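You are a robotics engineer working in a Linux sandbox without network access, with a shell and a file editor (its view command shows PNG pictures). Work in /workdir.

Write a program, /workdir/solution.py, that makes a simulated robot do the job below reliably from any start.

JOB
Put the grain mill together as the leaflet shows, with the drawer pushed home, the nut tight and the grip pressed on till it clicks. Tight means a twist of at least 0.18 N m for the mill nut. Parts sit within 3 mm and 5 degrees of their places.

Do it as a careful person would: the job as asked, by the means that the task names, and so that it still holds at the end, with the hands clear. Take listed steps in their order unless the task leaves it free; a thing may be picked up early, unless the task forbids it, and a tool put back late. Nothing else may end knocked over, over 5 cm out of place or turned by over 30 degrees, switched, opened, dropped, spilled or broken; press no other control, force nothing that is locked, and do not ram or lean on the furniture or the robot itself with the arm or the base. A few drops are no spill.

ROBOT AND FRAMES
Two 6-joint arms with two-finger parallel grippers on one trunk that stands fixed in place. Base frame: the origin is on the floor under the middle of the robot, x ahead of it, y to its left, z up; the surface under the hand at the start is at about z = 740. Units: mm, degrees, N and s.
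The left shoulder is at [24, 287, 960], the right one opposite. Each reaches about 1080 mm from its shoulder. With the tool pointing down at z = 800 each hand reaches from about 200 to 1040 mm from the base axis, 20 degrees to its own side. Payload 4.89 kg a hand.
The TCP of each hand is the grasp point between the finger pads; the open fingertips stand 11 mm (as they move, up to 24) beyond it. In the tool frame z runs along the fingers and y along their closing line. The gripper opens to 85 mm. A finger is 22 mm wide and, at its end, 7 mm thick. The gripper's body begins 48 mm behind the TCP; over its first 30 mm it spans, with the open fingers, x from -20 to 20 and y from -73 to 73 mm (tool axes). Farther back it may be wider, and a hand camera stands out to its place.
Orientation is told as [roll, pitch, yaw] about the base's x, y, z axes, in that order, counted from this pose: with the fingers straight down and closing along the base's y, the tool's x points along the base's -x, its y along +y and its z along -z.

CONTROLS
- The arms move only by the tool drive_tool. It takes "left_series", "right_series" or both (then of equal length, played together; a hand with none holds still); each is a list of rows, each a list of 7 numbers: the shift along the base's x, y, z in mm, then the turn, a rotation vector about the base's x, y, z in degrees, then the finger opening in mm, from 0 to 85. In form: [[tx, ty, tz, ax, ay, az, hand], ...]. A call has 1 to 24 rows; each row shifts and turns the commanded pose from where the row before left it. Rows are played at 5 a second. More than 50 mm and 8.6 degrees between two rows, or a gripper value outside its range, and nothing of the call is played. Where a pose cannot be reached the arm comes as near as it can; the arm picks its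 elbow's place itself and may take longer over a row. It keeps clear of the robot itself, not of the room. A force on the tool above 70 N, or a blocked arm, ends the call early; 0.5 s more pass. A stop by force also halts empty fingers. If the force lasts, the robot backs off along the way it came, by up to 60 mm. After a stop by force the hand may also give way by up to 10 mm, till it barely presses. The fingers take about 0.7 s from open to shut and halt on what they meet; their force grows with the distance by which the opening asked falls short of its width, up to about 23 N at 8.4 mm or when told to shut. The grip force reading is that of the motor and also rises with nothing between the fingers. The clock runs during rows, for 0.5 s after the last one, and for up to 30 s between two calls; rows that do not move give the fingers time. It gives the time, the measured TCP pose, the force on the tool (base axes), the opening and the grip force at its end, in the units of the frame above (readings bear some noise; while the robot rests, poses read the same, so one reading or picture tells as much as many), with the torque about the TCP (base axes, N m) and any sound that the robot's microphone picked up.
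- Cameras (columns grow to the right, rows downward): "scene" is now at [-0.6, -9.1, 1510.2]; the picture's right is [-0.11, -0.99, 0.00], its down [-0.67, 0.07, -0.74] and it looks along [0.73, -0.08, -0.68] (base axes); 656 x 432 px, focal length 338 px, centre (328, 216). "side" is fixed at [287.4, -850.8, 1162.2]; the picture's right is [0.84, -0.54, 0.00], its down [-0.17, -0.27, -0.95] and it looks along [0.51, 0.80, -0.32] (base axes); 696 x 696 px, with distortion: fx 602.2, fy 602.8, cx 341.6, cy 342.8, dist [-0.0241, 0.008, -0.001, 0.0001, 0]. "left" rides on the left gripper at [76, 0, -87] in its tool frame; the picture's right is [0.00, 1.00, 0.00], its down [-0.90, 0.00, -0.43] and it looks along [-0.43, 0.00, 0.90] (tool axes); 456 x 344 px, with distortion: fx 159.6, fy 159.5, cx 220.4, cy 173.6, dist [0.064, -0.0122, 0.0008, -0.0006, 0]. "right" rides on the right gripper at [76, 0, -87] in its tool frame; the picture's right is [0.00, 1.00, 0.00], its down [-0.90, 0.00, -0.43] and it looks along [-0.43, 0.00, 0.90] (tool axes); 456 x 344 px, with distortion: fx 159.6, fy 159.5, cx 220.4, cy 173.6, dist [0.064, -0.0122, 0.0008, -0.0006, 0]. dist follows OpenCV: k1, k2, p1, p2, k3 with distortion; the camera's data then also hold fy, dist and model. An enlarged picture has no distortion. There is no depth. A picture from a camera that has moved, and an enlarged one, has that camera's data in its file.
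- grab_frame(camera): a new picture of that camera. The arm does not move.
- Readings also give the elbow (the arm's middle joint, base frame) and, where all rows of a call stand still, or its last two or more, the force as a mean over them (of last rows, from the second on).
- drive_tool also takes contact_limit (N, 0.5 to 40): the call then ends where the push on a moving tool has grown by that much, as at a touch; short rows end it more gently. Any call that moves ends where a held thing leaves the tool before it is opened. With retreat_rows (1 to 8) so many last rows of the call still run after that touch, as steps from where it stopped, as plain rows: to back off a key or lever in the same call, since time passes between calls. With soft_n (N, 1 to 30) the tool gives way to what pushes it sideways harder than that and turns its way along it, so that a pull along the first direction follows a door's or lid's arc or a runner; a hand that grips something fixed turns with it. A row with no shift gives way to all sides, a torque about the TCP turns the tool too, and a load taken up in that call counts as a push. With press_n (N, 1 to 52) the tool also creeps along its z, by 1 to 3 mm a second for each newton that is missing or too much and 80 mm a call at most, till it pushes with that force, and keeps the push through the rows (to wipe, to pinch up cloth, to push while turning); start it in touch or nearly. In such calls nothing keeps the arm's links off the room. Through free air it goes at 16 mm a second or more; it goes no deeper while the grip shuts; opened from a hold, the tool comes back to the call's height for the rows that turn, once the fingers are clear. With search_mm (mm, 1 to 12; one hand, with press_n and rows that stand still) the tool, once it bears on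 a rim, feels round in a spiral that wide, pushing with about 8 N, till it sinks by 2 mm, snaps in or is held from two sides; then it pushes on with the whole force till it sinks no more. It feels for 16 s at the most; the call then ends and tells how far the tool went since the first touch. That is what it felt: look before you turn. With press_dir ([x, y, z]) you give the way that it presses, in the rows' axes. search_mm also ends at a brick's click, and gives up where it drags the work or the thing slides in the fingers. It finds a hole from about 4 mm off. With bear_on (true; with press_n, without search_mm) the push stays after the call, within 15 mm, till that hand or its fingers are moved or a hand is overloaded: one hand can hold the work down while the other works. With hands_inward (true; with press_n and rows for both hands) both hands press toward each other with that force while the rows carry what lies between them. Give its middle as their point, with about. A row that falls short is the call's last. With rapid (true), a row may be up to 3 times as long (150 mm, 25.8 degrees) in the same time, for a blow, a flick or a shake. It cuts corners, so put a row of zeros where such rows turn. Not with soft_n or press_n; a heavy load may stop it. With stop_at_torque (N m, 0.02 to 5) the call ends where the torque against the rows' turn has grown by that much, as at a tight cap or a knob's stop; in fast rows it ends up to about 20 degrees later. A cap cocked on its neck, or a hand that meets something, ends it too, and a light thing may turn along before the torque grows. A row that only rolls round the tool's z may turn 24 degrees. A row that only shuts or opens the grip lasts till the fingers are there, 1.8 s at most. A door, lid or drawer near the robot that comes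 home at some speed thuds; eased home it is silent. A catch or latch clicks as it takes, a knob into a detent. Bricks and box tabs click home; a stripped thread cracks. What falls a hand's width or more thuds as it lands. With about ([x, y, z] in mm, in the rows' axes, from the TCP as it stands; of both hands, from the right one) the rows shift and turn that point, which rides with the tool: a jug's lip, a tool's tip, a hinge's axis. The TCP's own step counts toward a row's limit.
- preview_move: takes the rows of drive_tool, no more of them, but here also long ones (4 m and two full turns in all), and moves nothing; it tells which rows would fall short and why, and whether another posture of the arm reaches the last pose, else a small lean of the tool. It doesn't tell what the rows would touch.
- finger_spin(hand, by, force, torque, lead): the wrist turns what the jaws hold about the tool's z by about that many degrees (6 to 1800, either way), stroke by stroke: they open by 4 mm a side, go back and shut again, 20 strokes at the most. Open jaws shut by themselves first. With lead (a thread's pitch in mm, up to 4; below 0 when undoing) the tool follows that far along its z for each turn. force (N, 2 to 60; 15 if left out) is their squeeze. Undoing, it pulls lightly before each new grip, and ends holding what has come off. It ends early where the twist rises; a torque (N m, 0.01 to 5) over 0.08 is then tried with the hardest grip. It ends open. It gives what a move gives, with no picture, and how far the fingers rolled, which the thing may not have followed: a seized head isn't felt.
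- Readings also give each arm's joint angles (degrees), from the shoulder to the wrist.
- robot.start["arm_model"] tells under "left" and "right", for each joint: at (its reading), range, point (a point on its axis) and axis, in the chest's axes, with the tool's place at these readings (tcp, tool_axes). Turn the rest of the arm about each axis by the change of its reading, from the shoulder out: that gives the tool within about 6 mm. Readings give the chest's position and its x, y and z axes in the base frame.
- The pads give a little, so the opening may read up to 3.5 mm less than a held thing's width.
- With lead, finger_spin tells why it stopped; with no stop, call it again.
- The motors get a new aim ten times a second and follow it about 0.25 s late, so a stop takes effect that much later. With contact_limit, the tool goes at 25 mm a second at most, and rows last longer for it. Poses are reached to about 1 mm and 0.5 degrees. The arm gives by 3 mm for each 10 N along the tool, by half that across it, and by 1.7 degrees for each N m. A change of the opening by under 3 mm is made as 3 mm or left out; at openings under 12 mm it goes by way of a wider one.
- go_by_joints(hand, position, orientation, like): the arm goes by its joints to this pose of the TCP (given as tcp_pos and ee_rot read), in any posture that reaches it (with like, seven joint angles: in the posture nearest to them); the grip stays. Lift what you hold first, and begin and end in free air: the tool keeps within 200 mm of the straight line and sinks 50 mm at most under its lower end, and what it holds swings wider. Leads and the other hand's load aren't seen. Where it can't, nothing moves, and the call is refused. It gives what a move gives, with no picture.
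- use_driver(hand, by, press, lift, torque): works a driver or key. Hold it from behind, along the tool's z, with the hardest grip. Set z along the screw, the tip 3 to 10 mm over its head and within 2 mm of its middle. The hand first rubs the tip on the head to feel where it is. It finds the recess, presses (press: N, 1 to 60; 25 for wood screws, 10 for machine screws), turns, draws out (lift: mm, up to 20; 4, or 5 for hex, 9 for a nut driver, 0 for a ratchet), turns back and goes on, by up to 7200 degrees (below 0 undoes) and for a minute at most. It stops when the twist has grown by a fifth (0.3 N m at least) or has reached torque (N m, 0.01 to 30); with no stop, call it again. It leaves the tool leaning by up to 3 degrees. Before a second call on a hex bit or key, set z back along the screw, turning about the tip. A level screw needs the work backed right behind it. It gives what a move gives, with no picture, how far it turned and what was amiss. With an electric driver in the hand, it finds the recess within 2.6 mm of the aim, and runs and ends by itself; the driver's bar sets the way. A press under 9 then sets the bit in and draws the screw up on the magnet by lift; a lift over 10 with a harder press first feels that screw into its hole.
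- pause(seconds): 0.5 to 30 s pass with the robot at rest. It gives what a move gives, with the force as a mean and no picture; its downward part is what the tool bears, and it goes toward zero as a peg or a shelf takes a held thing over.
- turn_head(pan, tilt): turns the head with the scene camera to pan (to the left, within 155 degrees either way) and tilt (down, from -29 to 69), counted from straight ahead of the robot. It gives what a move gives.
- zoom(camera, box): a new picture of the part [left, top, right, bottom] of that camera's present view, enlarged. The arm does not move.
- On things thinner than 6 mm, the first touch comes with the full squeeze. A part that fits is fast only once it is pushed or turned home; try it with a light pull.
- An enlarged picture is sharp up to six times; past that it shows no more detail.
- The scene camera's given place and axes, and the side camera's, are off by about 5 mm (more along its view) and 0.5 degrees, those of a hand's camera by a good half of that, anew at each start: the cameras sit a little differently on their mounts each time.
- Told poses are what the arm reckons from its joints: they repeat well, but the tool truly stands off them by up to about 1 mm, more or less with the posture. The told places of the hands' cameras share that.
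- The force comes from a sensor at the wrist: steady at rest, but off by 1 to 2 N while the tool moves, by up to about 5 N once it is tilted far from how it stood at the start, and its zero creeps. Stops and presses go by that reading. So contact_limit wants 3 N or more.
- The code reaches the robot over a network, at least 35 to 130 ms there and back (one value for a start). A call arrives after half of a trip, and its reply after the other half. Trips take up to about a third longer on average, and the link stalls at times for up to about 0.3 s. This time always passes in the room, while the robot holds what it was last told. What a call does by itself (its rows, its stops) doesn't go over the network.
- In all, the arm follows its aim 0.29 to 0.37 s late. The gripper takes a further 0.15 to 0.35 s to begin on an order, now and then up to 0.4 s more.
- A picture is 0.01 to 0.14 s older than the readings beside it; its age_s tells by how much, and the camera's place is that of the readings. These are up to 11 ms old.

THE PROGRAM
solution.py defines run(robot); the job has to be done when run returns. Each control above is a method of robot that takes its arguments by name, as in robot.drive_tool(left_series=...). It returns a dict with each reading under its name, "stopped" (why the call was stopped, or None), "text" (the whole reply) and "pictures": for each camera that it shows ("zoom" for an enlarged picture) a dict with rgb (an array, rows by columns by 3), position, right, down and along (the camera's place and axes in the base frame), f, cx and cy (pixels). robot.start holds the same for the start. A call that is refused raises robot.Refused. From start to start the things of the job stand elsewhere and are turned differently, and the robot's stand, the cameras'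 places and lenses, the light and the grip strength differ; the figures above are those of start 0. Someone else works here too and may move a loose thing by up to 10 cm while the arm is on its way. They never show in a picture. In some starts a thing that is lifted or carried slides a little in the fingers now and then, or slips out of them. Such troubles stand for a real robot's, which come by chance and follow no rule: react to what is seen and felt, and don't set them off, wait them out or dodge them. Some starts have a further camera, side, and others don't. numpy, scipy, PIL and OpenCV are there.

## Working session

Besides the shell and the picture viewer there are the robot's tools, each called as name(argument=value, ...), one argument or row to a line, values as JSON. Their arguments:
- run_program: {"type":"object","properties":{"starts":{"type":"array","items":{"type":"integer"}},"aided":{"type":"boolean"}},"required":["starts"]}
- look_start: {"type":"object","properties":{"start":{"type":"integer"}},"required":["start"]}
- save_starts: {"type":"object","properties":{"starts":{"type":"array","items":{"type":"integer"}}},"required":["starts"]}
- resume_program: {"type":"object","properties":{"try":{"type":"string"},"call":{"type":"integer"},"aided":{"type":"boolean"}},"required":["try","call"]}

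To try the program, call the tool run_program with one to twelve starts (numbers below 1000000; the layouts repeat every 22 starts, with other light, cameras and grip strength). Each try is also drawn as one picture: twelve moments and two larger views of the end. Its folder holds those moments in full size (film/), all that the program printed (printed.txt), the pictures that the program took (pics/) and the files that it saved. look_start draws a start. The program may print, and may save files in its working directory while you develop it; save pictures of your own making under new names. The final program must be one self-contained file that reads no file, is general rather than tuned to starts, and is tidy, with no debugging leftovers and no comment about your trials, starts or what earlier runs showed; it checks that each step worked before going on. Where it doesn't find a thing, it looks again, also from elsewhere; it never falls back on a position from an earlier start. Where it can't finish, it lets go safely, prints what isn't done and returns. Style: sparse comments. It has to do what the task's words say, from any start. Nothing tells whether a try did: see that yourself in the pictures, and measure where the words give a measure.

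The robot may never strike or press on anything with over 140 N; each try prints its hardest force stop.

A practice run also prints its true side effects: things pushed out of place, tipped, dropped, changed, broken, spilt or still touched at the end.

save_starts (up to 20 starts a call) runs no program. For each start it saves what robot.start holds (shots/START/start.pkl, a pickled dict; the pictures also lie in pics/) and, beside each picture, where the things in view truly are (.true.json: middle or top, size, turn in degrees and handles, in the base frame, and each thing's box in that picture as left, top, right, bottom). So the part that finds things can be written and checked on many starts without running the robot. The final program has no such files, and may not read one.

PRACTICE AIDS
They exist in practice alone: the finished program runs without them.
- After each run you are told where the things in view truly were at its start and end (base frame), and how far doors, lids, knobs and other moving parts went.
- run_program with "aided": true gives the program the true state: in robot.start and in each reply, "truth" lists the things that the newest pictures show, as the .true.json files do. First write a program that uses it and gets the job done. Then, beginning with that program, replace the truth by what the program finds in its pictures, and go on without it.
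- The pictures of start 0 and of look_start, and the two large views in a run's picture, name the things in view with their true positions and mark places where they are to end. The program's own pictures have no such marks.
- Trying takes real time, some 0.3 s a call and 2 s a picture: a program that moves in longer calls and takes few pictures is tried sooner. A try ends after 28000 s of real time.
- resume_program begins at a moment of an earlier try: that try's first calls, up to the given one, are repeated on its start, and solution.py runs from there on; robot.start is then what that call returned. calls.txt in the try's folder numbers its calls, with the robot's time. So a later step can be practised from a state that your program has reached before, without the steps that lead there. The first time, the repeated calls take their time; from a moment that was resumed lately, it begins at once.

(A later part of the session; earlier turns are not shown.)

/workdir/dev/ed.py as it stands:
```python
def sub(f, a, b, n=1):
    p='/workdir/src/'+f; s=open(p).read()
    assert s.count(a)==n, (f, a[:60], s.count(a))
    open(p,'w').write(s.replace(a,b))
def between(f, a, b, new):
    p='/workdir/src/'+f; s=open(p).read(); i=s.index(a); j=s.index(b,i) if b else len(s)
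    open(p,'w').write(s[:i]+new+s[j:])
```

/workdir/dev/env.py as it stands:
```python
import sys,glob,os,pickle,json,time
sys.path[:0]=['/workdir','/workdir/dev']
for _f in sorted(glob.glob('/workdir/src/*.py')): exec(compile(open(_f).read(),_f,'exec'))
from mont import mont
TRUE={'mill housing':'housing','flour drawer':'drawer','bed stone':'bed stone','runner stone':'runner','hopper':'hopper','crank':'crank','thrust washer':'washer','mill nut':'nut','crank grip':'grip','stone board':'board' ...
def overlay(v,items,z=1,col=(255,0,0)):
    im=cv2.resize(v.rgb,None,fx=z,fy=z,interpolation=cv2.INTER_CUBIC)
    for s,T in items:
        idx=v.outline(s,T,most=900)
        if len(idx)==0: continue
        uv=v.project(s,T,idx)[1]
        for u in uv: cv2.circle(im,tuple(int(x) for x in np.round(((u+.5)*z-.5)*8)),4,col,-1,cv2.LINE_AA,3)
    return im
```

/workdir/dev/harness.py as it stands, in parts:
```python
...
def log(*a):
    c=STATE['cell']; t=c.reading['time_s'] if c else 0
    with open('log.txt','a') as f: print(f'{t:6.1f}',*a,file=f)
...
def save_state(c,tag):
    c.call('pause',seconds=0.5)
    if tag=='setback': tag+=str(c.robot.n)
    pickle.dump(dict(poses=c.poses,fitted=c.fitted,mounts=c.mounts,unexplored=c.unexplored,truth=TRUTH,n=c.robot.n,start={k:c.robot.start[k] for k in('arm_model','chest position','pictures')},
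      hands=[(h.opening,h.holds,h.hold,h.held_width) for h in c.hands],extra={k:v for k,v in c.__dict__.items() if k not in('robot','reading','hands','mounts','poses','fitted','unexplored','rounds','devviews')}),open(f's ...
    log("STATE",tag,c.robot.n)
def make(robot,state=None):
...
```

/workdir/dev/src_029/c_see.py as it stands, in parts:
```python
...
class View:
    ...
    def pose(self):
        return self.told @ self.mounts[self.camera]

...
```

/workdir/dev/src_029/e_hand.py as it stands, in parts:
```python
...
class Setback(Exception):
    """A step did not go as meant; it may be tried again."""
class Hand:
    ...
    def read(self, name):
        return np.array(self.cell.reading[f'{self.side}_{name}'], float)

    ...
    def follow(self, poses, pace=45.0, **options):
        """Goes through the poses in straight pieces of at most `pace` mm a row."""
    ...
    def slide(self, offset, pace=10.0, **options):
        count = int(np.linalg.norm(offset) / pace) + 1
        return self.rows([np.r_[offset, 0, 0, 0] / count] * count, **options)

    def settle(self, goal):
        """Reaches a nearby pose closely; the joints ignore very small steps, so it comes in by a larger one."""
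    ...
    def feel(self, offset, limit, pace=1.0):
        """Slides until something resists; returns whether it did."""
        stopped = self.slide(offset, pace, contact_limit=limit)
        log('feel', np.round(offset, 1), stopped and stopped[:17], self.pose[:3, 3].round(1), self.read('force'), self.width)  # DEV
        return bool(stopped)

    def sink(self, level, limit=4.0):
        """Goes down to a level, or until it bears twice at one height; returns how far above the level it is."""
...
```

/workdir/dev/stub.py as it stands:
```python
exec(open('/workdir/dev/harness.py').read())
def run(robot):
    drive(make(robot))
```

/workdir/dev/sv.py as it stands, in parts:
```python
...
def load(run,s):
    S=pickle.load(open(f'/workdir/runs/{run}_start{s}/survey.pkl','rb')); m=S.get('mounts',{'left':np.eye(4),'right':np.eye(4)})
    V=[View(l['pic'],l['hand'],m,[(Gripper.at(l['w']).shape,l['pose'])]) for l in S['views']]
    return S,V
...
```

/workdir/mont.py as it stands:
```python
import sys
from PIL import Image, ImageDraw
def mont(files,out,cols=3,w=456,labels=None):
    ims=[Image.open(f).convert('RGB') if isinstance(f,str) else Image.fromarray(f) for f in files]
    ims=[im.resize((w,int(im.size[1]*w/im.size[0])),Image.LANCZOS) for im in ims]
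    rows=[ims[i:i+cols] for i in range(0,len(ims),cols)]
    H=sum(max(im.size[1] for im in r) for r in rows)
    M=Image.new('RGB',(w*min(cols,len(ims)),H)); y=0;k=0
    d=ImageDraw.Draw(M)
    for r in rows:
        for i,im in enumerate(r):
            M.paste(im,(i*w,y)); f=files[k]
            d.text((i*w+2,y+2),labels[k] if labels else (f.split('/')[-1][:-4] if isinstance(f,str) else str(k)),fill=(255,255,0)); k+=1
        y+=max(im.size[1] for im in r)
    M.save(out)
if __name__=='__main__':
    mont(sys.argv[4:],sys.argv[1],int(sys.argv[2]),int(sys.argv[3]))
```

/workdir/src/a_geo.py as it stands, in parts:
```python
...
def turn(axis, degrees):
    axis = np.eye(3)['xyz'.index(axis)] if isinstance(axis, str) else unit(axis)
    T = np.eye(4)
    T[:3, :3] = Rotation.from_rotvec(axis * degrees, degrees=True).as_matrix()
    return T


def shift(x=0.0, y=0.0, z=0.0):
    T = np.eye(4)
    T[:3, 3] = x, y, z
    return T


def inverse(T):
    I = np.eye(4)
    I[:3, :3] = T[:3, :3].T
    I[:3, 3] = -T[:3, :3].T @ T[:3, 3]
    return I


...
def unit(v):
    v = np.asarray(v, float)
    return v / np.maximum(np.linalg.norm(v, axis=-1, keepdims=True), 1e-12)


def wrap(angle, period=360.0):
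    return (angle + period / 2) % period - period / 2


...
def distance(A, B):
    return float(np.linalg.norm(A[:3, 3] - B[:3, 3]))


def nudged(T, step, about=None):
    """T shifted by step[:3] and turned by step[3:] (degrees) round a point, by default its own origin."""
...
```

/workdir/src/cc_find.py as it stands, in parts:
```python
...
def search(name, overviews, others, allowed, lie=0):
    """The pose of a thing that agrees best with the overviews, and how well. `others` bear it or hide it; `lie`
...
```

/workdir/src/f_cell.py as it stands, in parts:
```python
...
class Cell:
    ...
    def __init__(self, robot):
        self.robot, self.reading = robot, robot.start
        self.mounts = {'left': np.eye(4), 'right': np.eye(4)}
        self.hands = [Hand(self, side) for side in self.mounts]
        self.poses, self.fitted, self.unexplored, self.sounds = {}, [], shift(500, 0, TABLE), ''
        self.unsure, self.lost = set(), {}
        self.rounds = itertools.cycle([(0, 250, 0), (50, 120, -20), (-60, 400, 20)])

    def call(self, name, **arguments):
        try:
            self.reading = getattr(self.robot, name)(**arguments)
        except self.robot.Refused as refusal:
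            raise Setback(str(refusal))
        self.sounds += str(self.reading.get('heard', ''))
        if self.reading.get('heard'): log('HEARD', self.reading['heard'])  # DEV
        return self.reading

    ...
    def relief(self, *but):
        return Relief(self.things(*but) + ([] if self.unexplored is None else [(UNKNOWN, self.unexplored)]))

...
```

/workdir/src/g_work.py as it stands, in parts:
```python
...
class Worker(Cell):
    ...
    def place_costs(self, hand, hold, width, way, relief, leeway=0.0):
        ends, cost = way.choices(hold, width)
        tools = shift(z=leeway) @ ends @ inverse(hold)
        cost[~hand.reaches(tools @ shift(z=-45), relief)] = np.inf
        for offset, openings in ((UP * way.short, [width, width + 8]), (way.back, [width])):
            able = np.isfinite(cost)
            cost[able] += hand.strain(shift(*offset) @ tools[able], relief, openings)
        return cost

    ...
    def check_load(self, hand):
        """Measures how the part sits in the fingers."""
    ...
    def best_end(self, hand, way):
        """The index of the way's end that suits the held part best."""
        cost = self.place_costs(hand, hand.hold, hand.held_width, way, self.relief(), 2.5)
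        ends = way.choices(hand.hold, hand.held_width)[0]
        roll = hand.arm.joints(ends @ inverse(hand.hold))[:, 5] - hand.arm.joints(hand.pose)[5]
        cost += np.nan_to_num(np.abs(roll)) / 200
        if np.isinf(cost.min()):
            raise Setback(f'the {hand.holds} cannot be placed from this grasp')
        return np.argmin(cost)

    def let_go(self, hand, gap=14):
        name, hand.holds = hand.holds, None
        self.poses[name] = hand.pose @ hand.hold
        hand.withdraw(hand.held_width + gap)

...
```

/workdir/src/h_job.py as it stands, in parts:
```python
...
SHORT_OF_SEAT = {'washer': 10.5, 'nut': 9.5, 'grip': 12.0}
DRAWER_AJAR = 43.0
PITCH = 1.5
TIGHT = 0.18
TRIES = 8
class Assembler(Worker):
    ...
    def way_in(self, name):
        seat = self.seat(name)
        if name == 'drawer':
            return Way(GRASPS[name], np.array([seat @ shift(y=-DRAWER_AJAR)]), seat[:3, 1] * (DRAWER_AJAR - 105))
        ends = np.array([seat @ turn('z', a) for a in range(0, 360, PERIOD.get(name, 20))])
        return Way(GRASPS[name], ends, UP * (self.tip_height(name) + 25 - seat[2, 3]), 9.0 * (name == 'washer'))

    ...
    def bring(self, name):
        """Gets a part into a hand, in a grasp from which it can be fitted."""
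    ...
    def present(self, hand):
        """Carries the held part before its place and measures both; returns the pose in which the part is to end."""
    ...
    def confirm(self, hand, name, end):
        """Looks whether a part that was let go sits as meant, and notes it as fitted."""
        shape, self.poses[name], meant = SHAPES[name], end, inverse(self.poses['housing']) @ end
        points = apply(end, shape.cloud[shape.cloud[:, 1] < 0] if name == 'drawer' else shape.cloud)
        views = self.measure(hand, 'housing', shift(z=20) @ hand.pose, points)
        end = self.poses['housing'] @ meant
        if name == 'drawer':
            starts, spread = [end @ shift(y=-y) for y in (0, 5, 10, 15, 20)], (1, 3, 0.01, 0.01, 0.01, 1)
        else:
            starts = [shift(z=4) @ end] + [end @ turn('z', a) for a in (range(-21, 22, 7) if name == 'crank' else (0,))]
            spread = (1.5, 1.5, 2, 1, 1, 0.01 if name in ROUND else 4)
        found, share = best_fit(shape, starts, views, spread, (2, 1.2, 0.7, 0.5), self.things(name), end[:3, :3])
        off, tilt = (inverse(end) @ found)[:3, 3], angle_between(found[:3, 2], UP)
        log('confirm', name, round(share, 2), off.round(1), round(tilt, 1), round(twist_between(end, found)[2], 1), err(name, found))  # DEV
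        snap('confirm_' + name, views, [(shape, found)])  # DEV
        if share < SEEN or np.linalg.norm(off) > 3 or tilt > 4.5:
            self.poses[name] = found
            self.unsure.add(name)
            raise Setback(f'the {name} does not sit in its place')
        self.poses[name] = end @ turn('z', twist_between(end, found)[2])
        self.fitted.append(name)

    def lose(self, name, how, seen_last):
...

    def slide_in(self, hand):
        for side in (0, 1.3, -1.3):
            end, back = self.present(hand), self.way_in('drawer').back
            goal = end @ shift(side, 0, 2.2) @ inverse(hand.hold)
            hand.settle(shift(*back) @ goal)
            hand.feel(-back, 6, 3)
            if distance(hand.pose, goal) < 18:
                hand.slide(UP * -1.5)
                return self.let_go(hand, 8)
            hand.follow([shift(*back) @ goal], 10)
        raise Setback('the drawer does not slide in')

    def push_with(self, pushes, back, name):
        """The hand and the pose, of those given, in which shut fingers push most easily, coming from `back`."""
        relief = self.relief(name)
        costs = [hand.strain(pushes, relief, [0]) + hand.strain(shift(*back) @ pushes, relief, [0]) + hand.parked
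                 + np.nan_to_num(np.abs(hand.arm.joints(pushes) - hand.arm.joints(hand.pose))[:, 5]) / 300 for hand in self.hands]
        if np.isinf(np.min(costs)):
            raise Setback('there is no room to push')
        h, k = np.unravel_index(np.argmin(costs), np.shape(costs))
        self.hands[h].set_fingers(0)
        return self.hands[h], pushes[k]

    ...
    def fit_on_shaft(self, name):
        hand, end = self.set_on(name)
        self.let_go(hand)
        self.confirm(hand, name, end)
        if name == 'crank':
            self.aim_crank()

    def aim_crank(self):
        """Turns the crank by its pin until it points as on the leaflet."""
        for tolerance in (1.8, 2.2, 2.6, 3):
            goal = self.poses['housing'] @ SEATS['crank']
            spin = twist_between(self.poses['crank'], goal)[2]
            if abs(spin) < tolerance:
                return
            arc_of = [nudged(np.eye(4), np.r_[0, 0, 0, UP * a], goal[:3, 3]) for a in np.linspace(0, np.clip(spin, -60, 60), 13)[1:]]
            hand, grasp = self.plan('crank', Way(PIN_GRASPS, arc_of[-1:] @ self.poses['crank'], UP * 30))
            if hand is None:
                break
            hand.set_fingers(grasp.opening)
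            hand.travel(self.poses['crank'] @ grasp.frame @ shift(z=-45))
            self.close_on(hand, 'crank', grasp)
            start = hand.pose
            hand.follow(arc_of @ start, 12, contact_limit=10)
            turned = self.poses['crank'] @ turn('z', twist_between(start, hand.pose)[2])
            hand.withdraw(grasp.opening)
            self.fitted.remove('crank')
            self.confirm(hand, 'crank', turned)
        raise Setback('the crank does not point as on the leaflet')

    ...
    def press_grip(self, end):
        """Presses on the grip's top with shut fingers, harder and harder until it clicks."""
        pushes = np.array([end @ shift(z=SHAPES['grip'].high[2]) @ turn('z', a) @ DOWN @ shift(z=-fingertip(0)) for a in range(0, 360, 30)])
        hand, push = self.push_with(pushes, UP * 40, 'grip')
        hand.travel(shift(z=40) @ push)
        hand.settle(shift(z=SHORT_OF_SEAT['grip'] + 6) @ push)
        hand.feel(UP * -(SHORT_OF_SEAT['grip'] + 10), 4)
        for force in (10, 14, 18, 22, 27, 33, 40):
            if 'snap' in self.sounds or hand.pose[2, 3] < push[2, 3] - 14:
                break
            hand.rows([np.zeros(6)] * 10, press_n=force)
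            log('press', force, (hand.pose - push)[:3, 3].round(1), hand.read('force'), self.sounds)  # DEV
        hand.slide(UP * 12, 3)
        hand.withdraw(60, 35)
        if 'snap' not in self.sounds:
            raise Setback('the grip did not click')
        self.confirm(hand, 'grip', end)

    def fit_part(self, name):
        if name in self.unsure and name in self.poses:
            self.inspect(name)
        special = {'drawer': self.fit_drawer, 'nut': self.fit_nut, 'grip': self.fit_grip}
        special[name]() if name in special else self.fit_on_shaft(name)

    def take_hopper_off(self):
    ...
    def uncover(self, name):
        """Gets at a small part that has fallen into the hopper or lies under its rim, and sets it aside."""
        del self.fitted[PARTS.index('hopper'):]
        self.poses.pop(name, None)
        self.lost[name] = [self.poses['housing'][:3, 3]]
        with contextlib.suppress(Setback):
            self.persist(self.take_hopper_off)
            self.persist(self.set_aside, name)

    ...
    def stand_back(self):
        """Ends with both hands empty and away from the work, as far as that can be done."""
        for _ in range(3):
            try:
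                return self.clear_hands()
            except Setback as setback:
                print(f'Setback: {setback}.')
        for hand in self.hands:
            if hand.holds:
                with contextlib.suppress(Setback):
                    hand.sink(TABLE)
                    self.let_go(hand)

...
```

```bash
cd /workdir && cat > solution.py <<'EOF'
exec(open('/workdir/dev/harness.py').read())
def run(robot):
    c=make(robot,'/workdir/runs/032_start47/state_before_drawer.pkl')
    hand=c.bring('drawer'); end,back=c.present(hand),c.way_in('drawer').back
    for side,rise,pitch in ((0,2.2,0),(0,1,0),(0,0,0),(0,0.3,1.5),(0,-1.5,1.5),(0,-3,1.5),(1.5,0,1.5),(-1.5,0,1.5),(3,0,1.5),(-3,0,1.5),(0,2,1.5),(0,3.5,1.5)):
        goal=end@shift(side,93.5,rise)@turn('x',-pitch)@shift(0,-93.5,0)@inverse(hand.hold)
        hand.follow([shift(z=6)@shift(*back)@goal],10); m0=hand.read('moment'); f0=hand.read('force')
        hand.settle(shift(*back)@goal); m1=hand.read('moment')-m0; f1=hand.read('force')-f0
        hand.feel(-back,6,3)
        log('TRY',side,rise,pitch,'dm',m1,'df',f1,'left',round(distance(hand.pose,goal),1),'z',hand.pose[2,3].round(1),'m',hand.read('moment')-m0,'f',hand.read('force')-f0)
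        hand.follow([shift(*back)@goal],10)
    c.check_load(hand); c.present(hand)
EOF
```

```text
(no output)
```

resume_program(
  try="032_start47",
  call=63,
  aided=true,
)

```text
start 47: the program ran to its end; ended at 297 s after 99 calls; force stops 0; side effects: mill drawer is still touched; picture: runs/033_start47/film.png
truly, at the start (base frame, mm): mill housing middle [885.0, -72.0, 841.0], turned 80.0 degrees; bed stone middle [794.0, 154.0, 758.0], turned 11.0 degrees; runner stone middle [826.0, 235.0, 790.0], turned -79.0 degrees; hopper middle [954.0, 250.0, 795.0], turned 31.0 degrees; crank middle [990.0, -283.0, 771.0], turned -90.0 degrees; thrust washer middle [905.0, -380.0, 758.0], turned -90.0 degrees; flour drawer middle [785.0, -251.0, 774.0], turned 84.0 degrees; crank grip middle [890.0, -205.0, 761.0], turned -178.0 degrees; mill nut middle [799.0, -385.0, 756.0], turned -36.0 degrees; crank board middle [905.0, -310.0, 748.0], turned -90.0 degrees
truly, at the end (base frame, mm): mill housing middle [694.0, -72.0, 841.0], turned 44.0 degrees; bed stone middle [794.0, 154.0, 758.0], turned 11.0 degrees; runner stone middle [826.0, 235.0, 790.0], turned -79.0 degrees; hopper middle [954.0, 250.0, 795.0], turned 31.0 degrees; crank middle [990.0, -283.0, 771.0], turned -90.0 degrees; thrust washer middle [905.0, -380.0, 758.0], turned -90.0 degrees; flour drawer middle [779.0, -159.0, 809.0], turned 45.0 degrees; crank grip middle [890.0, -202.0, 761.0], turned 134.0 degrees; mill nut middle [799.0, -385.0, 756.0], turned -36.0 degrees; crank board middle [905.0, -310.0, 748.0], turned -90.0 degrees; mill leaflet middle [1171.0, -194.0, 873.0], turned -93.0 degrees; stone board middle [911.0, 190.0, 744.0], turned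 -79.0 degrees
```

```bash
cd /workdir && grep -E "TRY|load|mill" runs/033_start47/log.txt | cut -c1-190
```

```text
 164.0 load drawer 0.75 [ 0.29  0.78 -0.5 ] [ 0.1  0.3 -0.4] ERR[-1.2 -1.9  0.9] yaw0.8 t0
 169.7 mill housing 0.71 [-3.1 -4.8 -0.9] 0.6 ERR[-2.3 -3.3  0.6] yaw1.0 t0
 172.5 load drawer 0.72 [-0.53 -0.94  1.33] [-0.1  0.6 -0.4] ERR[-0.8 -0.6 -0.8] yaw0.6 t1
 182.9 TRY 0 2.2 0 dm [ 0.02  0.05 -0.01] df [ 0.2 -0.1 -0.1] left 1.5 z 805.5 m [ 0.06  0.03 -0.12] f [ 3.1  0.7 -0.2]
 194.8 TRY 0 1 0 dm [ 0.03 -0.04  0.04] df [-0.3 -0.1  0.4] left 1.5 z 805.0 m [ 0.09  0.02 -0.17] f [5.4 1.6 0.5]
 206.5 TRY 0 0 0 dm [ 0.17  0.21 -0.01] df [1.1 0.2 3. ] left 10.0 z 803.5 m [ 0.12  0.16 -0.17] f [1.6 2.7 2. ]
 218.4 TRY 0 0.3 1.5 dm [0.08 0.03 0.01] df [ 0.3 -0.5  0.2] left 1.3 z 805.4 m [ 0.07  0.05 -0.19] f [5.5 1.5 0.5]
 227.2 TRY 0 -1.5 1.5 dm [ 0.34  0.31 -0.14] df [2.  0.4 4.8] left 52.9 z 803.7 m [ 0.2   0.23 -0.02] f [ 2.  -0.9  2.5]
 235.0 TRY 0 -3 1.5 dm [ 0.39  0.38 -0.17] df [3.2 0.  7. ] left 50.3 z 803.5 m [ 0.18  0.06 -0.07] f [0.4 1.  1.5]
 245.9 TRY 1.5 0 1.5 dm [ 0.06  0.05 -0.02] df [0.1 0.3 0.8] left 0.6 z 805.5 m [ 0.07  0.05 -0.07] f [1.9 0.8 1. ]
 254.8 TRY -1.5 0 1.5 dm [0.03 0.03 0.01] df [ 0.2 -0.3  0.4] left 53.0 z 805.4 m [0.06 0.01 0.03] f [ 0.8 -1.1  0.4]
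 262.8 TRY 3 0 1.5 dm [ 0.15  0.12 -0.01] df [ 0.6 -0.3  2.2] left 47.1 z 805.9 m [0.01 0.06 0.1 ] f [-0.7 -1.4  1. ]
 270.7 TRY -3 0 1.5 dm [-0.06  0.02  0.02] df [0.  0.4 0.4] left 53.0 z 805.8 m [0.   0.01 0.03] f [ 0.4 -0.6  0. ]
 278.8 TRY 0 2 1.5 dm [ 0.05  0.07 -0.01] df [ 0.4 -0.3  0.8] left 1.2 z 807.4 m [ 0.07 -0.06 -0.13] f [ 4.3  0.9 -0.6]
 287.6 TRY 0 3.5 1.5 dm [0.04 0.06 0.02] df [ 0.4 -0.3  0.4] left 52.0 z 808.7 m [ 0.02  0.04 -0.09] f [ 1.3 -1.2  0.2]
 288.6 load drawer 0.78 [ 0.39 -0.08 -1.16] [0.1 0.4 0.2] ERR[-1.2 -1.2  0.6] yaw0.9 t2
 294.4 mill housing 0.68 [-0.2  0.2 -0.1] 0.2 ERR[-2.6 -3.1  0.4] yaw1.2 t0
 297.1 load drawer 0.71 [-0.48 -0.03  1.17] [ 0.1  0.5 -0.2] ERR[-1.  -1.4 -0.6] yaw0.5 t1
```

```bash
cd /workdir && cat > /tmp/e6.py <<'EOF'
import sys; sys.path.insert(0,'/workdir/dev')
from ed import *
between('h_job.py','    def slide_in','    def push_with','''    def slide_in(self, hand):
        """Takes the height from a touch on the base plate, then tries the opening straight on and to either side."""
        end, back = self.present(hand), self.way_in('drawer').back
        start = shift(*back) @ end @ inverse(hand.hold)
        hand.settle(shift(z=4) @ start)
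        if hand.feel(UP * -9, 3, 0.5):
            start[2, 3] = hand.pose[2, 3]
        log('drawer height', (start - shift(*back) @ end @ inverse(hand.hold))[2, 3].round(1))  # DEV
        for side in (0, 1.4, -1.4, 2.8, -2.8):
            before = shift(*end[:3, 0] * side + UP * 2) @ start
            hand.settle(before)
            hand.feel(-back, 6, 3)
            if distance(hand.pose, shift(*-back) @ before) < 18:
                hand.slide(UP * -1.5)
                return self.let_go(hand, 8)
            hand.follow([before], 10)
        raise Setback('the drawer does not slide in')

''')
sub('g_work.py',"tools = shift(z=leeway) @ ends","tools = shift(*leeway * unit(way.back)) @ ends")
sub('g_work.py',"way, self.relief(), 2.5)","way, self.relief(), 3.0)")
EOF
python /tmp/e6.py; cat > solution.py <<'EOF'
exec(open('/workdir/dev/harness.py').read())
def run(robot):
    c=make(robot,'/workdir/runs/032_start47/state_before_drawer.pkl')
    hand=c.bring('drawer')
    for k in range(3):
        end,back=c.present(hand),c.way_in('drawer').back
        start = shift(*back) @ end @ inverse(hand.hold); z0=start[2,3]
        hand.settle(shift(z=4) @ start); m0=hand.read('moment'); f0=hand.read('force')
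        if hand.feel(UP * -9, 3, 0.5): start[2, 3] = hand.pose[2, 3]
        log('TRY touch',(start[2,3]-z0).round(1),start[2,3].round(1),hand.read('moment')-m0,hand.read('force')-f0)
        for side,rise in ((1,0.5),(1,1.2),(1,2),(1,2.8),(1,3.6),(1,4.4)):
            before = shift(*end[:3, 0] * side + UP * rise) @ start
            hand.settle(before); m1=hand.read('moment')-m0
            hand.feel(-back,6,3)
            log('TRY',side,rise,'dm',m1,'left',round(distance(hand.pose,shift(*-back)@before),1),'z',hand.pose[2,3].round(1),'f',hand.read('force')-f0)
            hand.follow([before],10)
EOF
```

```text
(no output)
```

resume_program(
  try="032_start47",
  call=63,
  aided=true,
)

```text
start 47: the program ran to its end; ended at 367 s after 136 calls; force stops 0; side effects: mill drawer is still touched; picture: runs/034_start47/film.png
truly, at the start (base frame, mm): mill housing middle [885.0, -72.0, 841.0], turned 80.0 degrees; bed stone middle [794.0, 154.0, 758.0], turned 11.0 degrees; runner stone middle [826.0, 235.0, 790.0], turned -79.0 degrees; hopper middle [954.0, 250.0, 795.0], turned 31.0 degrees; crank middle [990.0, -283.0, 771.0], turned -90.0 degrees; thrust washer middle [905.0, -380.0, 758.0], turned -90.0 degrees; flour drawer middle [785.0, -251.0, 774.0], turned 84.0 degrees; crank grip middle [890.0, -205.0, 761.0], turned -178.0 degrees; mill nut middle [799.0, -385.0, 756.0], turned -36.0 degrees; crank board middle [905.0, -310.0, 748.0], turned -90.0 degrees
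truly, at the end (base frame, mm): mill housing middle [694.0, -72.0, 841.0], turned 44.0 degrees; bed stone middle [794.0, 154.0, 758.0], turned 11.0 degrees; runner stone middle [826.0, 235.0, 790.0], turned -79.0 degrees; hopper middle [954.0, 250.0, 795.0], turned 31.0 degrees; crank middle [990.0, -283.0, 771.0], turned -90.0 degrees; thrust washer middle [905.0, -380.0, 758.0], turned -90.0 degrees; flour drawer middle [779.0, -159.0, 784.0], turned 45.0 degrees; crank grip middle [890.0, -202.0, 761.0], turned 134.0 degrees; mill nut middle [799.0, -385.0, 756.0], turned -36.0 degrees; crank board middle [905.0, -310.0, 748.0], turned -90.0 degrees; mill leaflet middle [1171.0, -194.0, 873.0], turned -93.0 degrees; stone board middle [911.0, 190.0, 744.0], turned -79.0 degrees
```

```bash
cd /workdir && grep -E "TRY|load" runs/034_start47/log.txt | cut -c1-150
```

```text
 166.9 load drawer 0.76 [ 0.13  0.62 -0.48] [-0.   0.3 -0.4] ERR[-1.2 -1.   0.3] yaw0.8 t0
 175.4 load drawer 0.72 [-0.06 -0.85  1.1 ] [ 0.1  0.5 -0.4] ERR[-1.2 -0.7 -0.4] yaw1.3 t1
 180.1 TRY touch 0.2 802.1 [ 0.06  0.07 -0.01] [ 0.2 -0.2  0.7]
 189.0 TRY 1 0.5 dm [ 0.1   0.02 -0.02] left 0.9 z 802.8 f [1.6 0.3 0.2]
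 200.0 TRY 1 1.2 dm [ 0.06  0.02 -0.02] left 0.3 z 803.6 f [ 0.7  0.  -0.7]
 208.0 TRY 1 2 dm [0.01 0.   0.  ] left 51.5 z 804.8 f [ 0.1 -0.7 -0.2]
 218.1 TRY 1 2.8 dm [ 0.02  0.04 -0.01] left 1.0 z 804.8 f [ 0.2 -0.5 -0.4]
 223.4 TRY 1 3.6 dm [ 0.04 -0.01  0.  ] left 52.1 z 806.0 f [ 0.4 -0.4 -0.7]
 230.2 TRY 1 4.4 dm [-0.01  0.02 -0.01] left 53.0 z 807.5 f [ 0.6 -1.3  0. ]
 239.4 load drawer 0.7 [-0.3   0.1   0.16] [0.  0.2 0. ] ERR[-1.5 -1.2 -1. ] yaw1.2 t1
 246.9 TRY touch 0.1 802.2 [0.06 0.03 0.  ] [ 0.  -0.1  1.5]
 255.8 TRY 1 0.5 dm [-0.02 -0.03  0.01] left 3.9 z 803.1 f [1.4 3.7 0.5]
 266.7 TRY 1 1.2 dm [-0.07 -0.01  0.01] left 0.9 z 803.7 f [2.5 1.  0. ]
 274.8 TRY 1 2 dm [-0.07 -0.04  0.01] left 50.7 z 804.7 f [ 0.  -0.5  0. ]
 281.8 TRY 1 2.8 dm [-0.04 -0.03  0.01] left 51.0 z 805.6 f [ 0.7 -2.5 -0.6]
 288.8 TRY 1 3.6 dm [-0.03  0.    0.  ] left 52.0 z 806.0 f [ 0.9 -0.5 -0.3]
 295.8 TRY 1 4.4 dm [-0.04 -0.01  0.02] left 51.8 z 806.3 f [ 0.4 -0.3 -0.1]
 305.7 load drawer 0.71 [ 0.21 -0.21  0.53] [-0.1 -0.  -0. ] ERR[-1.5 -1.3 -0.8] yaw1.3 t1
 313.0 TRY touch -0.3 802.4 [ 0.07  0.1  -0.01] [ 0.5 -0.3  1.5]
 321.9 TRY 1 0.5 dm [ 0.04 -0.02  0.01] left 0.8 z 802.8 f [ 0.4 -0.1  0.3]
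 332.9 TRY 1 1.2 dm [0.03 0.02 0.01] left 1.0 z 803.7 f [ 0.4 -0.4 -0.1]
 344.0 TRY 1 2 dm [0.03 0.04 0.01] left 0.9 z 803.8 f [ 0.4 -0.3  0.1]
 352.1 TRY 1 2.8 dm [0.05 0.04 0.  ] left 50.8 z 804.9 f [ 1.6 -0.9  0.1]
 359.2 TRY 1 3.6 dm [0.04 0.04 0.01] left 51.9 z 806.7 f [ 0.7 -0.6 -0.3]
 366.1 TRY 1 4.4 dm [ 0.02  0.03 -0.01] left 51.9 z 806.8 f [ 0.8 -0.6  0.2]
```

```bash
cd /workdir && cat > /tmp/e7.py <<'EOF'
import sys; sys.path.insert(0,'/workdir/dev')
from ed import *
sub('h_job.py',"side + UP * 2) @ start","side + UP * 0.6) @ start")
sub('h_job.py',"                hand.slide(UP * -1.5)\n                return self.let_go(hand, 8)","                return self.let_go(hand, 8)")
EOF
python /tmp/e7.py; cp dev/stub.py solution.py
```

```text
(no output)
```

run_program(
  starts=[49,50,51,52,53,54],
  aided=true,
)

```text
start 49: the program ran to its end; ended at 930 s after 443 calls; force stops 0; side effects: none; picture: runs/035_start49/film.png
truly, at the start (base frame, mm): mill housing middle [884.0, -21.0, 841.0], turned -90.0 degrees; bed stone middle [829.0, 124.0, 758.0], turned -148.0 degrees; runner stone middle [780.0, 286.0, 790.0], turned -90.0 degrees; hopper middle [939.0, 296.0, 795.0], turned 65.0 degrees; crank middle [943.0, -216.0, 771.0], turned -91.0 degrees; thrust washer middle [846.0, -325.0, 758.0], turned -95.0 degrees; flour drawer middle [746.0, -209.0, 774.0], turned 20.0 degrees; crank grip middle [914.0, -365.0, 761.0], turned -128.0 degrees; mill nut middle [772.0, -318.0, 756.0], turned -95.0 degrees; stone board middle [856.0, 226.0, 744.0], turned -90.0 degrees; crank board middle [853.0, -255.0, 748.0], turned -95.0 degrees
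truly, at the end (base frame, mm): mill housing middle [655.0, -7.0, 841.0], turned -82.0 degrees; bed stone middle [655.0, -7.0, 834.0], turned -82.0 degrees; runner stone middle [655.0, -7.0, 886.0], turned -146.0 degrees; hopper middle [655.0, -7.0, 868.0], turned 48.0 degrees; crank middle [656.0, -20.0, 935.0], turned -84.0 degrees; thrust washer middle [654.0, -8.0, 929.0], turned -84.0 degrees; flour drawer middle [638.0, -9.0, 780.0], turned -82.0 degrees; crank grip middle [663.0, -91.0, 948.0], turned -110.0 degrees; mill nut middle [655.0, -7.0, 939.0], turned -143.0 degrees
truly, parts that move: light switch rocker turns from -7 (shut) to 7 (open) degrees: -7 at the start, -7 to -7 on the way, -7 at the end
DONE 930.3

start 50: the program ran to its end; ended at 883 s after 428 calls; force stops 0; side effects: none; picture: runs/035_start50/film.png
truly, at the start (base frame, mm): mill housing middle [848.0, -37.0, 841.0], turned -88.0 degrees; bed stone middle [717.0, 117.0, 758.0], turned -9.0 degrees; runner stone middle [762.0, 282.0, 790.0], turned -88.0 degrees; hopper middle [899.0, 241.0, 795.0], turned 93.0 degrees; crank middle [929.0, -228.0, 771.0], turned 95.0 degrees; thrust washer middle [855.0, -330.0, 758.0], turned -90.0 degrees; flour drawer middle [803.0, -215.0, 774.0], turned -90.0 degrees; crank grip middle [926.0, -450.0, 753.0], turned 17.0 degrees; mill nut middle [741.0, -305.0, 756.0], turned 102.0 degrees; crank board middle [855.0, -260.0, 748.0], turned -90.0 degrees
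truly, at the end (base frame, mm): mill housing middle [641.0, -34.0, 841.0], turned -81.0 degrees; bed stone middle [641.0, -34.0, 834.0], turned -82.0 degrees; runner stone middle [641.0, -34.0, 886.0], turned -141.0 degrees; hopper middle [641.0, -33.0, 868.0], turned 70.0 degrees; crank middle [643.0, -48.0, 935.0], turned -82.0 degrees; thrust washer middle [641.0, -34.0, 929.0], turned -82.0 degrees; flour drawer middle [624.0, -36.0, 780.0], turned -81.0 degrees; crank grip middle [653.0, -118.0, 948.0], turned 43.0 degrees; mill nut middle [641.0, -34.0, 939.0], turned 54.0 degrees
DONE 883.4

start 51: the program ran to its end; ended at 894 s after 453 calls; force stops 0; side effects: none; picture: runs/035_start51/film.png
truly, at the start (base frame, mm): mill housing middle [795.0, 75.0, 841.0], turned -93.0 degrees; bed stone middle [793.0, 221.0, 758.0], turned -106.0 degrees; runner stone middle [726.0, 383.0, 790.0], turned -90.0 degrees; hopper middle [864.0, 353.0, 795.0], turned -49.0 degrees; crank middle [890.0, -133.0, 771.0], turned -90.0 degrees; thrust washer middle [805.0, -230.0, 758.0], turned -90.0 degrees; flour drawer middle [722.0, -117.0, 774.0], turned 11.0 degrees; crank grip middle [816.0, -64.0, 761.0], turned 130.0 degrees; mill nut middle [654.0, -233.0, 748.0], turned -35.0 degrees; stone board middle [800.0, 323.0, 744.0], turned -90.0 degrees; crank board middle [805.0, -160.0, 748.0], turned -90.0 degrees
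truly, at the end (base frame, mm): mill housing middle [624.0, 75.0, 841.0], turned -104.0 degrees; bed stone middle [624.0, 75.0, 834.0], turned -105.0 degrees; runner stone middle [624.0, 75.0, 886.0], turned -109.0 degrees; hopper middle [624.0, 75.0, 868.0], turned -75.0 degrees; crank middle [621.0, 62.0, 935.0], turned -105.0 degrees; thrust washer middle [623.0, 75.0, 929.0], turned -50.0 degrees; flour drawer middle [607.0, 80.0, 780.0], turned -104.0 degrees; crank grip middle [602.0, -7.0, 948.0], turned 140.0 degrees; mill nut middle [624.0, 75.0, 939.0], turned -60.0 degrees
truly, parts that move: light switch rocker turns from -7 (shut) to 7 (open) degrees: -7 at the start, -7 to -7 on the way, -7 at the end
DONE 894.3

start 52: the program ran to its end; ended at 935 s after 465 calls; force stops 0; side effects: none; picture: runs/035_start52/film.png
truly, at the start (base frame, mm): mill housing middle [861.0, -8.0, 841.0], turned -94.0 degrees; bed stone middle [776.0, 218.0, 758.0], turned -99.0 degrees; runner stone middle [761.0, 303.0, 790.0], turned -78.0 degrees; hopper middle [941.0, 277.0, 795.0], turned -102.0 degrees; crank middle [923.0, -241.0, 771.0], turned 102.0 degrees; thrust washer middle [855.0, -330.0, 758.0], turned -90.0 degrees; flour drawer middle [725.0, -219.0, 774.0], turned -165.0 degrees; crank grip middle [882.0, -450.0, 753.0], turned 69.0 degrees; mill nut middle [826.0, -281.0, 756.0], turned 71.0 degrees
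truly, at the end (base frame, mm): mill housing middle [651.0, -8.0, 841.0], turned -96.0 degrees; bed stone middle [651.0, -7.0, 834.0], turned 84.0 degrees; runner stone middle [651.0, -8.0, 886.0], turned -96.0 degrees; hopper middle [651.0, -8.0, 868.0], turned -119.0 degrees; crank middle [649.0, -22.0, 935.0], turned -97.0 degrees; thrust washer middle [651.0, -8.0, 930.0], turned -74.0 degrees; flour drawer middle [634.0, -7.0, 780.0], turned -96.0 degrees; crank grip middle [641.0, -93.0, 949.0], turned 77.0 degrees; mill nut middle [651.0, -8.0, 940.0], turned 151.0 degrees
Setback: the fingers did not close on the nut.
DONE 935.2

start 53: the program ran to its end; ended at 1035 s after 489 calls; force stops 0; side effects: none; picture: runs/035_start53/film.png
truly, at the start (base frame, mm): mill housing middle [770.0, -21.0, 841.0], turned -79.0 degrees; bed stone middle [825.0, 134.0, 758.0], turned 161.0 degrees; runner stone middle [649.0, 294.0, 790.0], turned -94.0 degrees; hopper middle [821.0, 282.0, 795.0], turned -87.0 degrees; crank middle [840.0, -233.0, 771.0], turned -90.0 degrees; thrust washer middle [755.0, -330.0, 758.0], turned -90.0 degrees; flour drawer middle [681.0, -223.0, 774.0], turned -45.0 degrees; crank grip middle [930.0, -409.0, 753.0], turned 159.0 degrees; mill nut middle [680.0, -330.0, 756.0], turned -90.0 degrees; crank board middle [755.0, -260.0, 748.0], turned -90.0 degrees; stone board middle [720.0, 230.0, 744.0], turned -94.0 degrees
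truly, at the end (base frame, mm): mill housing middle [624.0, -10.0, 841.0], turned -71.0 degrees; bed stone middle [624.0, -11.0, 834.0], turned 108.0 degrees; runner stone middle [624.0, -10.0, 886.0], turned -131.0 degrees; hopper middle [624.0, -11.0, 868.0], turned -118.0 degrees; crank middle [629.0, -23.0, 935.0], turned -72.0 degrees; thrust washer middle [624.0, -11.0, 929.0], turned -64.0 degrees; flour drawer middle [608.0, -15.0, 780.0], turned -71.0 degrees; crank grip middle [651.0, -91.0, 948.0], turned -125.0 degrees; mill nut middle [624.0, -10.0, 939.0], turned -126.0 degrees
truly, parts that move: light switch rocker turns from -7 (shut) to 7 (open) degrees: -7 at the start, -7 to -7 on the way, -7 at the end
Setback: the runner slipped out of the fingers.
DONE 1034.6

start 54: the program ran to its end; ended at 864 s after 429 calls; force stops 0; side effects: none; picture: runs/035_start54/film.png
truly, at the start (base frame, mm): mill housing middle [790.0, 22.0, 841.0], turned 95.0 degrees; bed stone middle [747.0, 252.0, 758.0], turned -177.0 degrees; runner stone middle [738.0, 330.0, 790.0], turned -83.0 degrees; hopper middle [895.0, 279.0, 795.0], turned 99.0 degrees; crank middle [955.0, -188.0, 770.0], turned 118.0 degrees; thrust washer middle [855.0, -280.0, 758.0], turned -90.0 degrees; flour drawer middle [803.0, -165.0, 774.0], turned -90.0 degrees; crank grip middle [951.0, -315.0, 761.0], turned -20.0 degrees; mill nut middle [776.0, -268.0, 756.0], turned 12.0 degrees; stone board middle [819.0, 280.0, 744.0], turned -83.0 degrees
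truly, at the end (base frame, mm): mill housing middle [623.0, 25.0, 841.0], turned 113.0 degrees; bed stone middle [623.0, 25.0, 834.0], turned 113.0 degrees; runner stone middle [623.0, 24.0, 886.0], turned -128.0 degrees; hopper middle [623.0, 24.0, 868.0], turned 69.0 degrees; crank middle [618.0, 37.0, 935.0], turned 111.0 degrees; thrust washer middle [623.0, 24.0, 929.0], turned -50.0 degrees; flour drawer middle [639.0, 31.0, 780.0], turned 113.0 degrees; crank grip middle [592.0, 104.0, 948.0], turned -13.0 degrees; mill nut middle [623.0, 25.0, 939.0], turned -22.0 degrees
truly, parts that move: light switch rocker turns from -7 (shut) to 7 (open) degrees: -7 at the start, -7 to -7 on the way, -7 at the end
DONE 864.1
```

```bash
cd /workdir; python - <<'EOF'
exec(open('/workdir/dev/env.py').read())
for r in sorted(glob.glob('/workdir/runs/02[679]_*')+glob.glob('/workdir/runs/03[125]_*')):
    out=[]
    try:
        for st in ('before_crank','before_washer','before_grip'):
            T=pickle.load(open(f'{r}/state_{st}.pkl','rb'))['truth']; h=T['mill housing']['yaw']
            out.append((round(wrap(T['runner stone']['yaw']-h,60)),round(wrap(T['crank']['yaw']-h)) if st!='before_crank' else None))
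    except Exception as e: continue
    L=open(r+'/log.txt').read(); R=open(r+'/replies.txt').read()
    print(r[-11:],'runner',out[0][0],'-> (runner,crank)',out[1],out[2],'aims',L.count('confirm crank')-1,'wiggles',R.count("'press_n': 3,"),'drawer h',[l.split()[-1] for l in L.split('\n') if 'drawer height' in l])
EOF
grep -B7 -A1 "did not close" runs/035_start52/log.txt | cut -c1-140
```

```text
026_start10 runner 1 -> (runner,crank) (1, 1) (1, 1) aims 0 wiggles 0 drawer h []
026_start24 runner 0 -> (runner,crank) (-1, -1) (-1, -2) aims 0 wiggles 2 drawer h []
/026_start6 runner -2 -> (runner,crank) (-2, 0) (-2, 0) aims 1 wiggles 0 drawer h []
/026_start7 runner 1 -> (runner,crank) (2, 2) (1, 1) aims 0 wiggles 0 drawer h []
/026_start8 runner 1 -> (runner,crank) (1, 1) (1, 1) aims 0 wiggles 0 drawer h []
029_start22 runner 2 -> (runner,crank) (2, 0) (2, 0) aims 1 wiggles 0 drawer h []
029_start23 runner 1 -> (runner,crank) (1, 1) (1, 0) aims 0 wiggles 0 drawer h []
029_start25 runner 1 -> (runner,crank) (1, 1) (1, 1) aims 0 wiggles 0 drawer h []
029_start27 runner 1 -> (runner,crank) (2, 1) (2, 0) aims 1 wiggles 1 drawer h []
031_start25 runner -1 -> (runner,crank) (-2, -2) (-2, -2) aims 0 wiggles 0 drawer h []
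031_start26 runner -3 -> (runner,crank) (-3, 1) (-3, 0) aims 1 wiggles 0 drawer h []
031_start28 runner -2 -> (runner,crank) (-2, -2) (-2, -3) aims 0 wiggles 0 drawer h []
031_start29 runner 0 -> (runner,crank) (0, 0) (0, 0) aims 0 wiggles 0 drawer h []
031_start30 runner 1 -> (runner,crank) (1, 1) (1, 1) aims 0 wiggles 0 drawer h []
031_start31 runner 1 -> (runner,crank) (1, 1) (1, 0) aims 0 wiggles 0 drawer h []
032_start32 runner 6 -> (runner,crank) (4, -1) (4, -1) aims 1 wiggles 0 drawer h []
032_start44 runner 0 -> (runner,crank) (0, 0) (0, 0) aims 0 wiggles 0 drawer h []
032_start45 runner 0 -> (runner,crank) (0, 0) (0, -1) aims 0 wiggles 0 drawer h []
032_start46 runner -1 -> (runner,crank) (-1, -1) (-1, -1) aims 0 wiggles 0 drawer h []
032_start47 runner -1 -> (runner,crank) (0, 0) (0, 0) aims 0 wiggles 4 drawer h []
032_start48 runner -2 -> (runner,crank) (-3, -2) (-3, -3) aims 1 wiggles 0 drawer h []
035_start49 runner -3 -> (runner,crank) (-4, -2) (-4, -2) aims 1 wiggles 0 drawer h ['0.1']
035_start50 runner 0 -> (runner,crank) (0, 0) (0, -1) aims 0 wiggles 0 drawer h ['0.7']
035_start51 runner -6 -> (runner,crank) (-5, 0) (-5, -1) aims 1 wiggles 0 drawer h ['0.8']
035_start52 runner 0 -> (runner,crank) (0, 0) (0, 0) aims 0 wiggles 0 drawer h ['-0.1']
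035_start53 runner 0 -> (runner,crank) (0, 0) (0, -1) aims 0 wiggles 0 drawer h ['-0.1']
035_start54 runner -1 -> (runner,crank) (-1, -1) (-1, -2) aims 0 wiggles 0 drawer h ['0.8']
 555.7 study nut 0.83 0.89 moved [ 0.1  0.3 -0. ] tilt 0.0 ERR[ 1.7 -2.2  0.6] yaw-70.0 t0
 558.5 refit nut 0.84 0.84 0.6
 558.5 study nut 0.84 0.9 moved [-0.1  0.5 -0. ] tilt 0.0 ERR[ 1.6 -1.9  0.6] yaw-71.0 t0
 558.5 plan nut Way 1.2 right (array([ 0., -0., -1.]), array([ 0.,  0., 25.]), 0.0)
 566.1 feel [  0.  -0. -26.] None [ 827.6 -283.4  779. ] [ 0.2 -0.6 -0.3] 48.0
 567.9 feel [-0.   0.5 -5.5] None [ 827.7 -283.2  773.7] [ 0.5 -0.3 -0.1] 48.0
 569.7 closed nut 0.0 16.8 [ 0.5 -0.7 -0.4] [0.  0.2 0.2]
 572.9 SETBACK the fingers did not close on the nut
 574.0 STATE setback327 327
```

```bash
cd /workdir && cat > /tmp/e8.py <<'EOF'
import sys; sys.path.insert(0,'/workdir/dev')
from ed import *
sub('h_job.py','''        """Turns the crank by its pin until it points as on the leaflet."""''','''        """Turns the crank by its pin until it points as on the leaflet; it swings past by the hexagon's play, so
        that the runner comes along."""''')
sub('h_job.py',"""            arc_of = [nudged(np.eye(4), np.r_[0, 0, 0, UP * a], goal[:3, 3]) for a in np.linspace(0, np.clip(spin, -60, 60), 13)[1:]]
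""","""            spin = np.clip(spin, -60, 60)
            angles = [*np.linspace(0, spin + np.sign(spin) * HEX_PLAY, 13)[1:], spin + np.sign(spin) * HEX_PLAY, spin]
            arc_of = [nudged(np.eye(4), np.r_[0, 0, 0, UP * a], goal[:3, 3]) for a in angles]
""")
sub('h_job.py',"DRAWER_AJAR = 43.0\n","DRAWER_AJAR = 43.0\nHEX_PLAY = 4.3\n")
sub('h_job.py',"            self.fitted.remove('crank')\n","")
sub('h_job.py',"        self.fitted.append(name)\n","")
sub('h_job.py','''sits as meant, and notes it as fitted."""''','''sits as meant."""''')
sub('h_job.py',"""        special[name]() if name in special else self.fit_on_shaft(name)
""","""        special.get(name, partial(self.fit_on_shaft, name))()
        self.fitted.append(name)
""")
sub('h_job.py',"""        if 'snap' not in self.sounds:
            raise""","""        if 'snap' not in self.sounds:
            self.unsure.add('grip')
            raise""")
sub('f_cell.py',"""        try:
            self.reading = getattr(self.robot, name)(**arguments)
        except self.robot.Refused as refusal:
            raise Setback(str(refusal))
""","""        self.reading = getattr(self.robot, name)(**arguments)
""")
sub('f_cell.py',"""        self.unsure, self.lost = set(), {}
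""","""        self.unsure, self.lost = set(), {}
        # A choice among no candidates or a pose out of reach ends in a ValueError or LookupError.
        self.troubles = Setback, robot.Refused, ValueError, LookupError
""")
sub('h_job.py',"""            except Setback as setback:
                print(f'Setback: {setback}.')
                log(""","""            except self.troubles as setback:
                print(f'Setback: {setback}.')
                if not isinstance(setback, Setback): import traceback; log(traceback.format_exc())  # DEV
                log(""")
sub('h_job.py',"""            except Setback as setback:
                print(f'Setback: {setback}.')
        for hand""","""            except self.troubles as setback:
                print(f'Setback: {setback}.')
        for hand""")
sub('h_job.py',"""                with contextlib.suppress(Setback):
                    hand.sink(TABLE)""","""                with contextlib.suppress(*self.troubles):
                    hand.sink(TABLE)""")
EOF
python /tmp/e8.py; sed -i "s/'unexplored','rounds','devviews')/'unexplored','rounds','devviews','troubles')/" dev/harness.py; python build.py; python -m pyflakes solution.py 2>/dev/null || echo "no pyflakes"; python - <<'EOF'
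import re,ast
s=open('/workdir/solution.py').read(); t=ast.parse(s)
names=[n.name for n in ast.walk(t) if isinstance(n,(ast.FunctionDef,ast.ClassDef))]+[x.id for n in t.body if isinstance(n,ast.Assign) for tg in n.targets for x in ast.walk(tg) if isinstance(x,ast.Name)]
for n in sorted(set(names)):
    if len(re.findall(r'\b'+n+r'\b',s))<2: print('unused',n)
print(len(s.split('\n')),'lines; longest',max(map(len,s.split('\n'))),'over 120:',sum(len(l)>120 for l in s.split('\n')))
print([i for i,l in enumerate(s.split('\n')) if re.search(r'\b(log|snap|err|save_state|devviews|pickle)\(',l) and 'np.log' not in l])
EOF
which black autopep8 yapf flake8 pycodestyle ruff
```

```text
no pyflakes
2196 lines; longest 141 over 120: 49
[]which: no black in (/usr/local/sbin:/usr/local/bin:/usr/sbin:/usr/bin:/sbin:/bin)
which: no autopep8 in (/usr/local/sbin:/usr/local/bin:/usr/sbin:/usr/bin:/sbin:/bin)
which: no yapf in (/usr/local/sbin:/usr/local/bin:/usr/sbin:/usr/bin:/sbin:/bin)
which: no flake8 in (/usr/local/sbin:/usr/local/bin:/usr/sbin:/usr/bin:/sbin:/bin)
which: no pycodestyle in (/usr/local/sbin:/usr/local/bin:/usr/sbin:/usr/bin:/sbin:/bin)
which: no ruff in (/usr/local/sbin:/usr/local/bin:/usr/sbin:/usr/bin:/sbin:/bin)
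```

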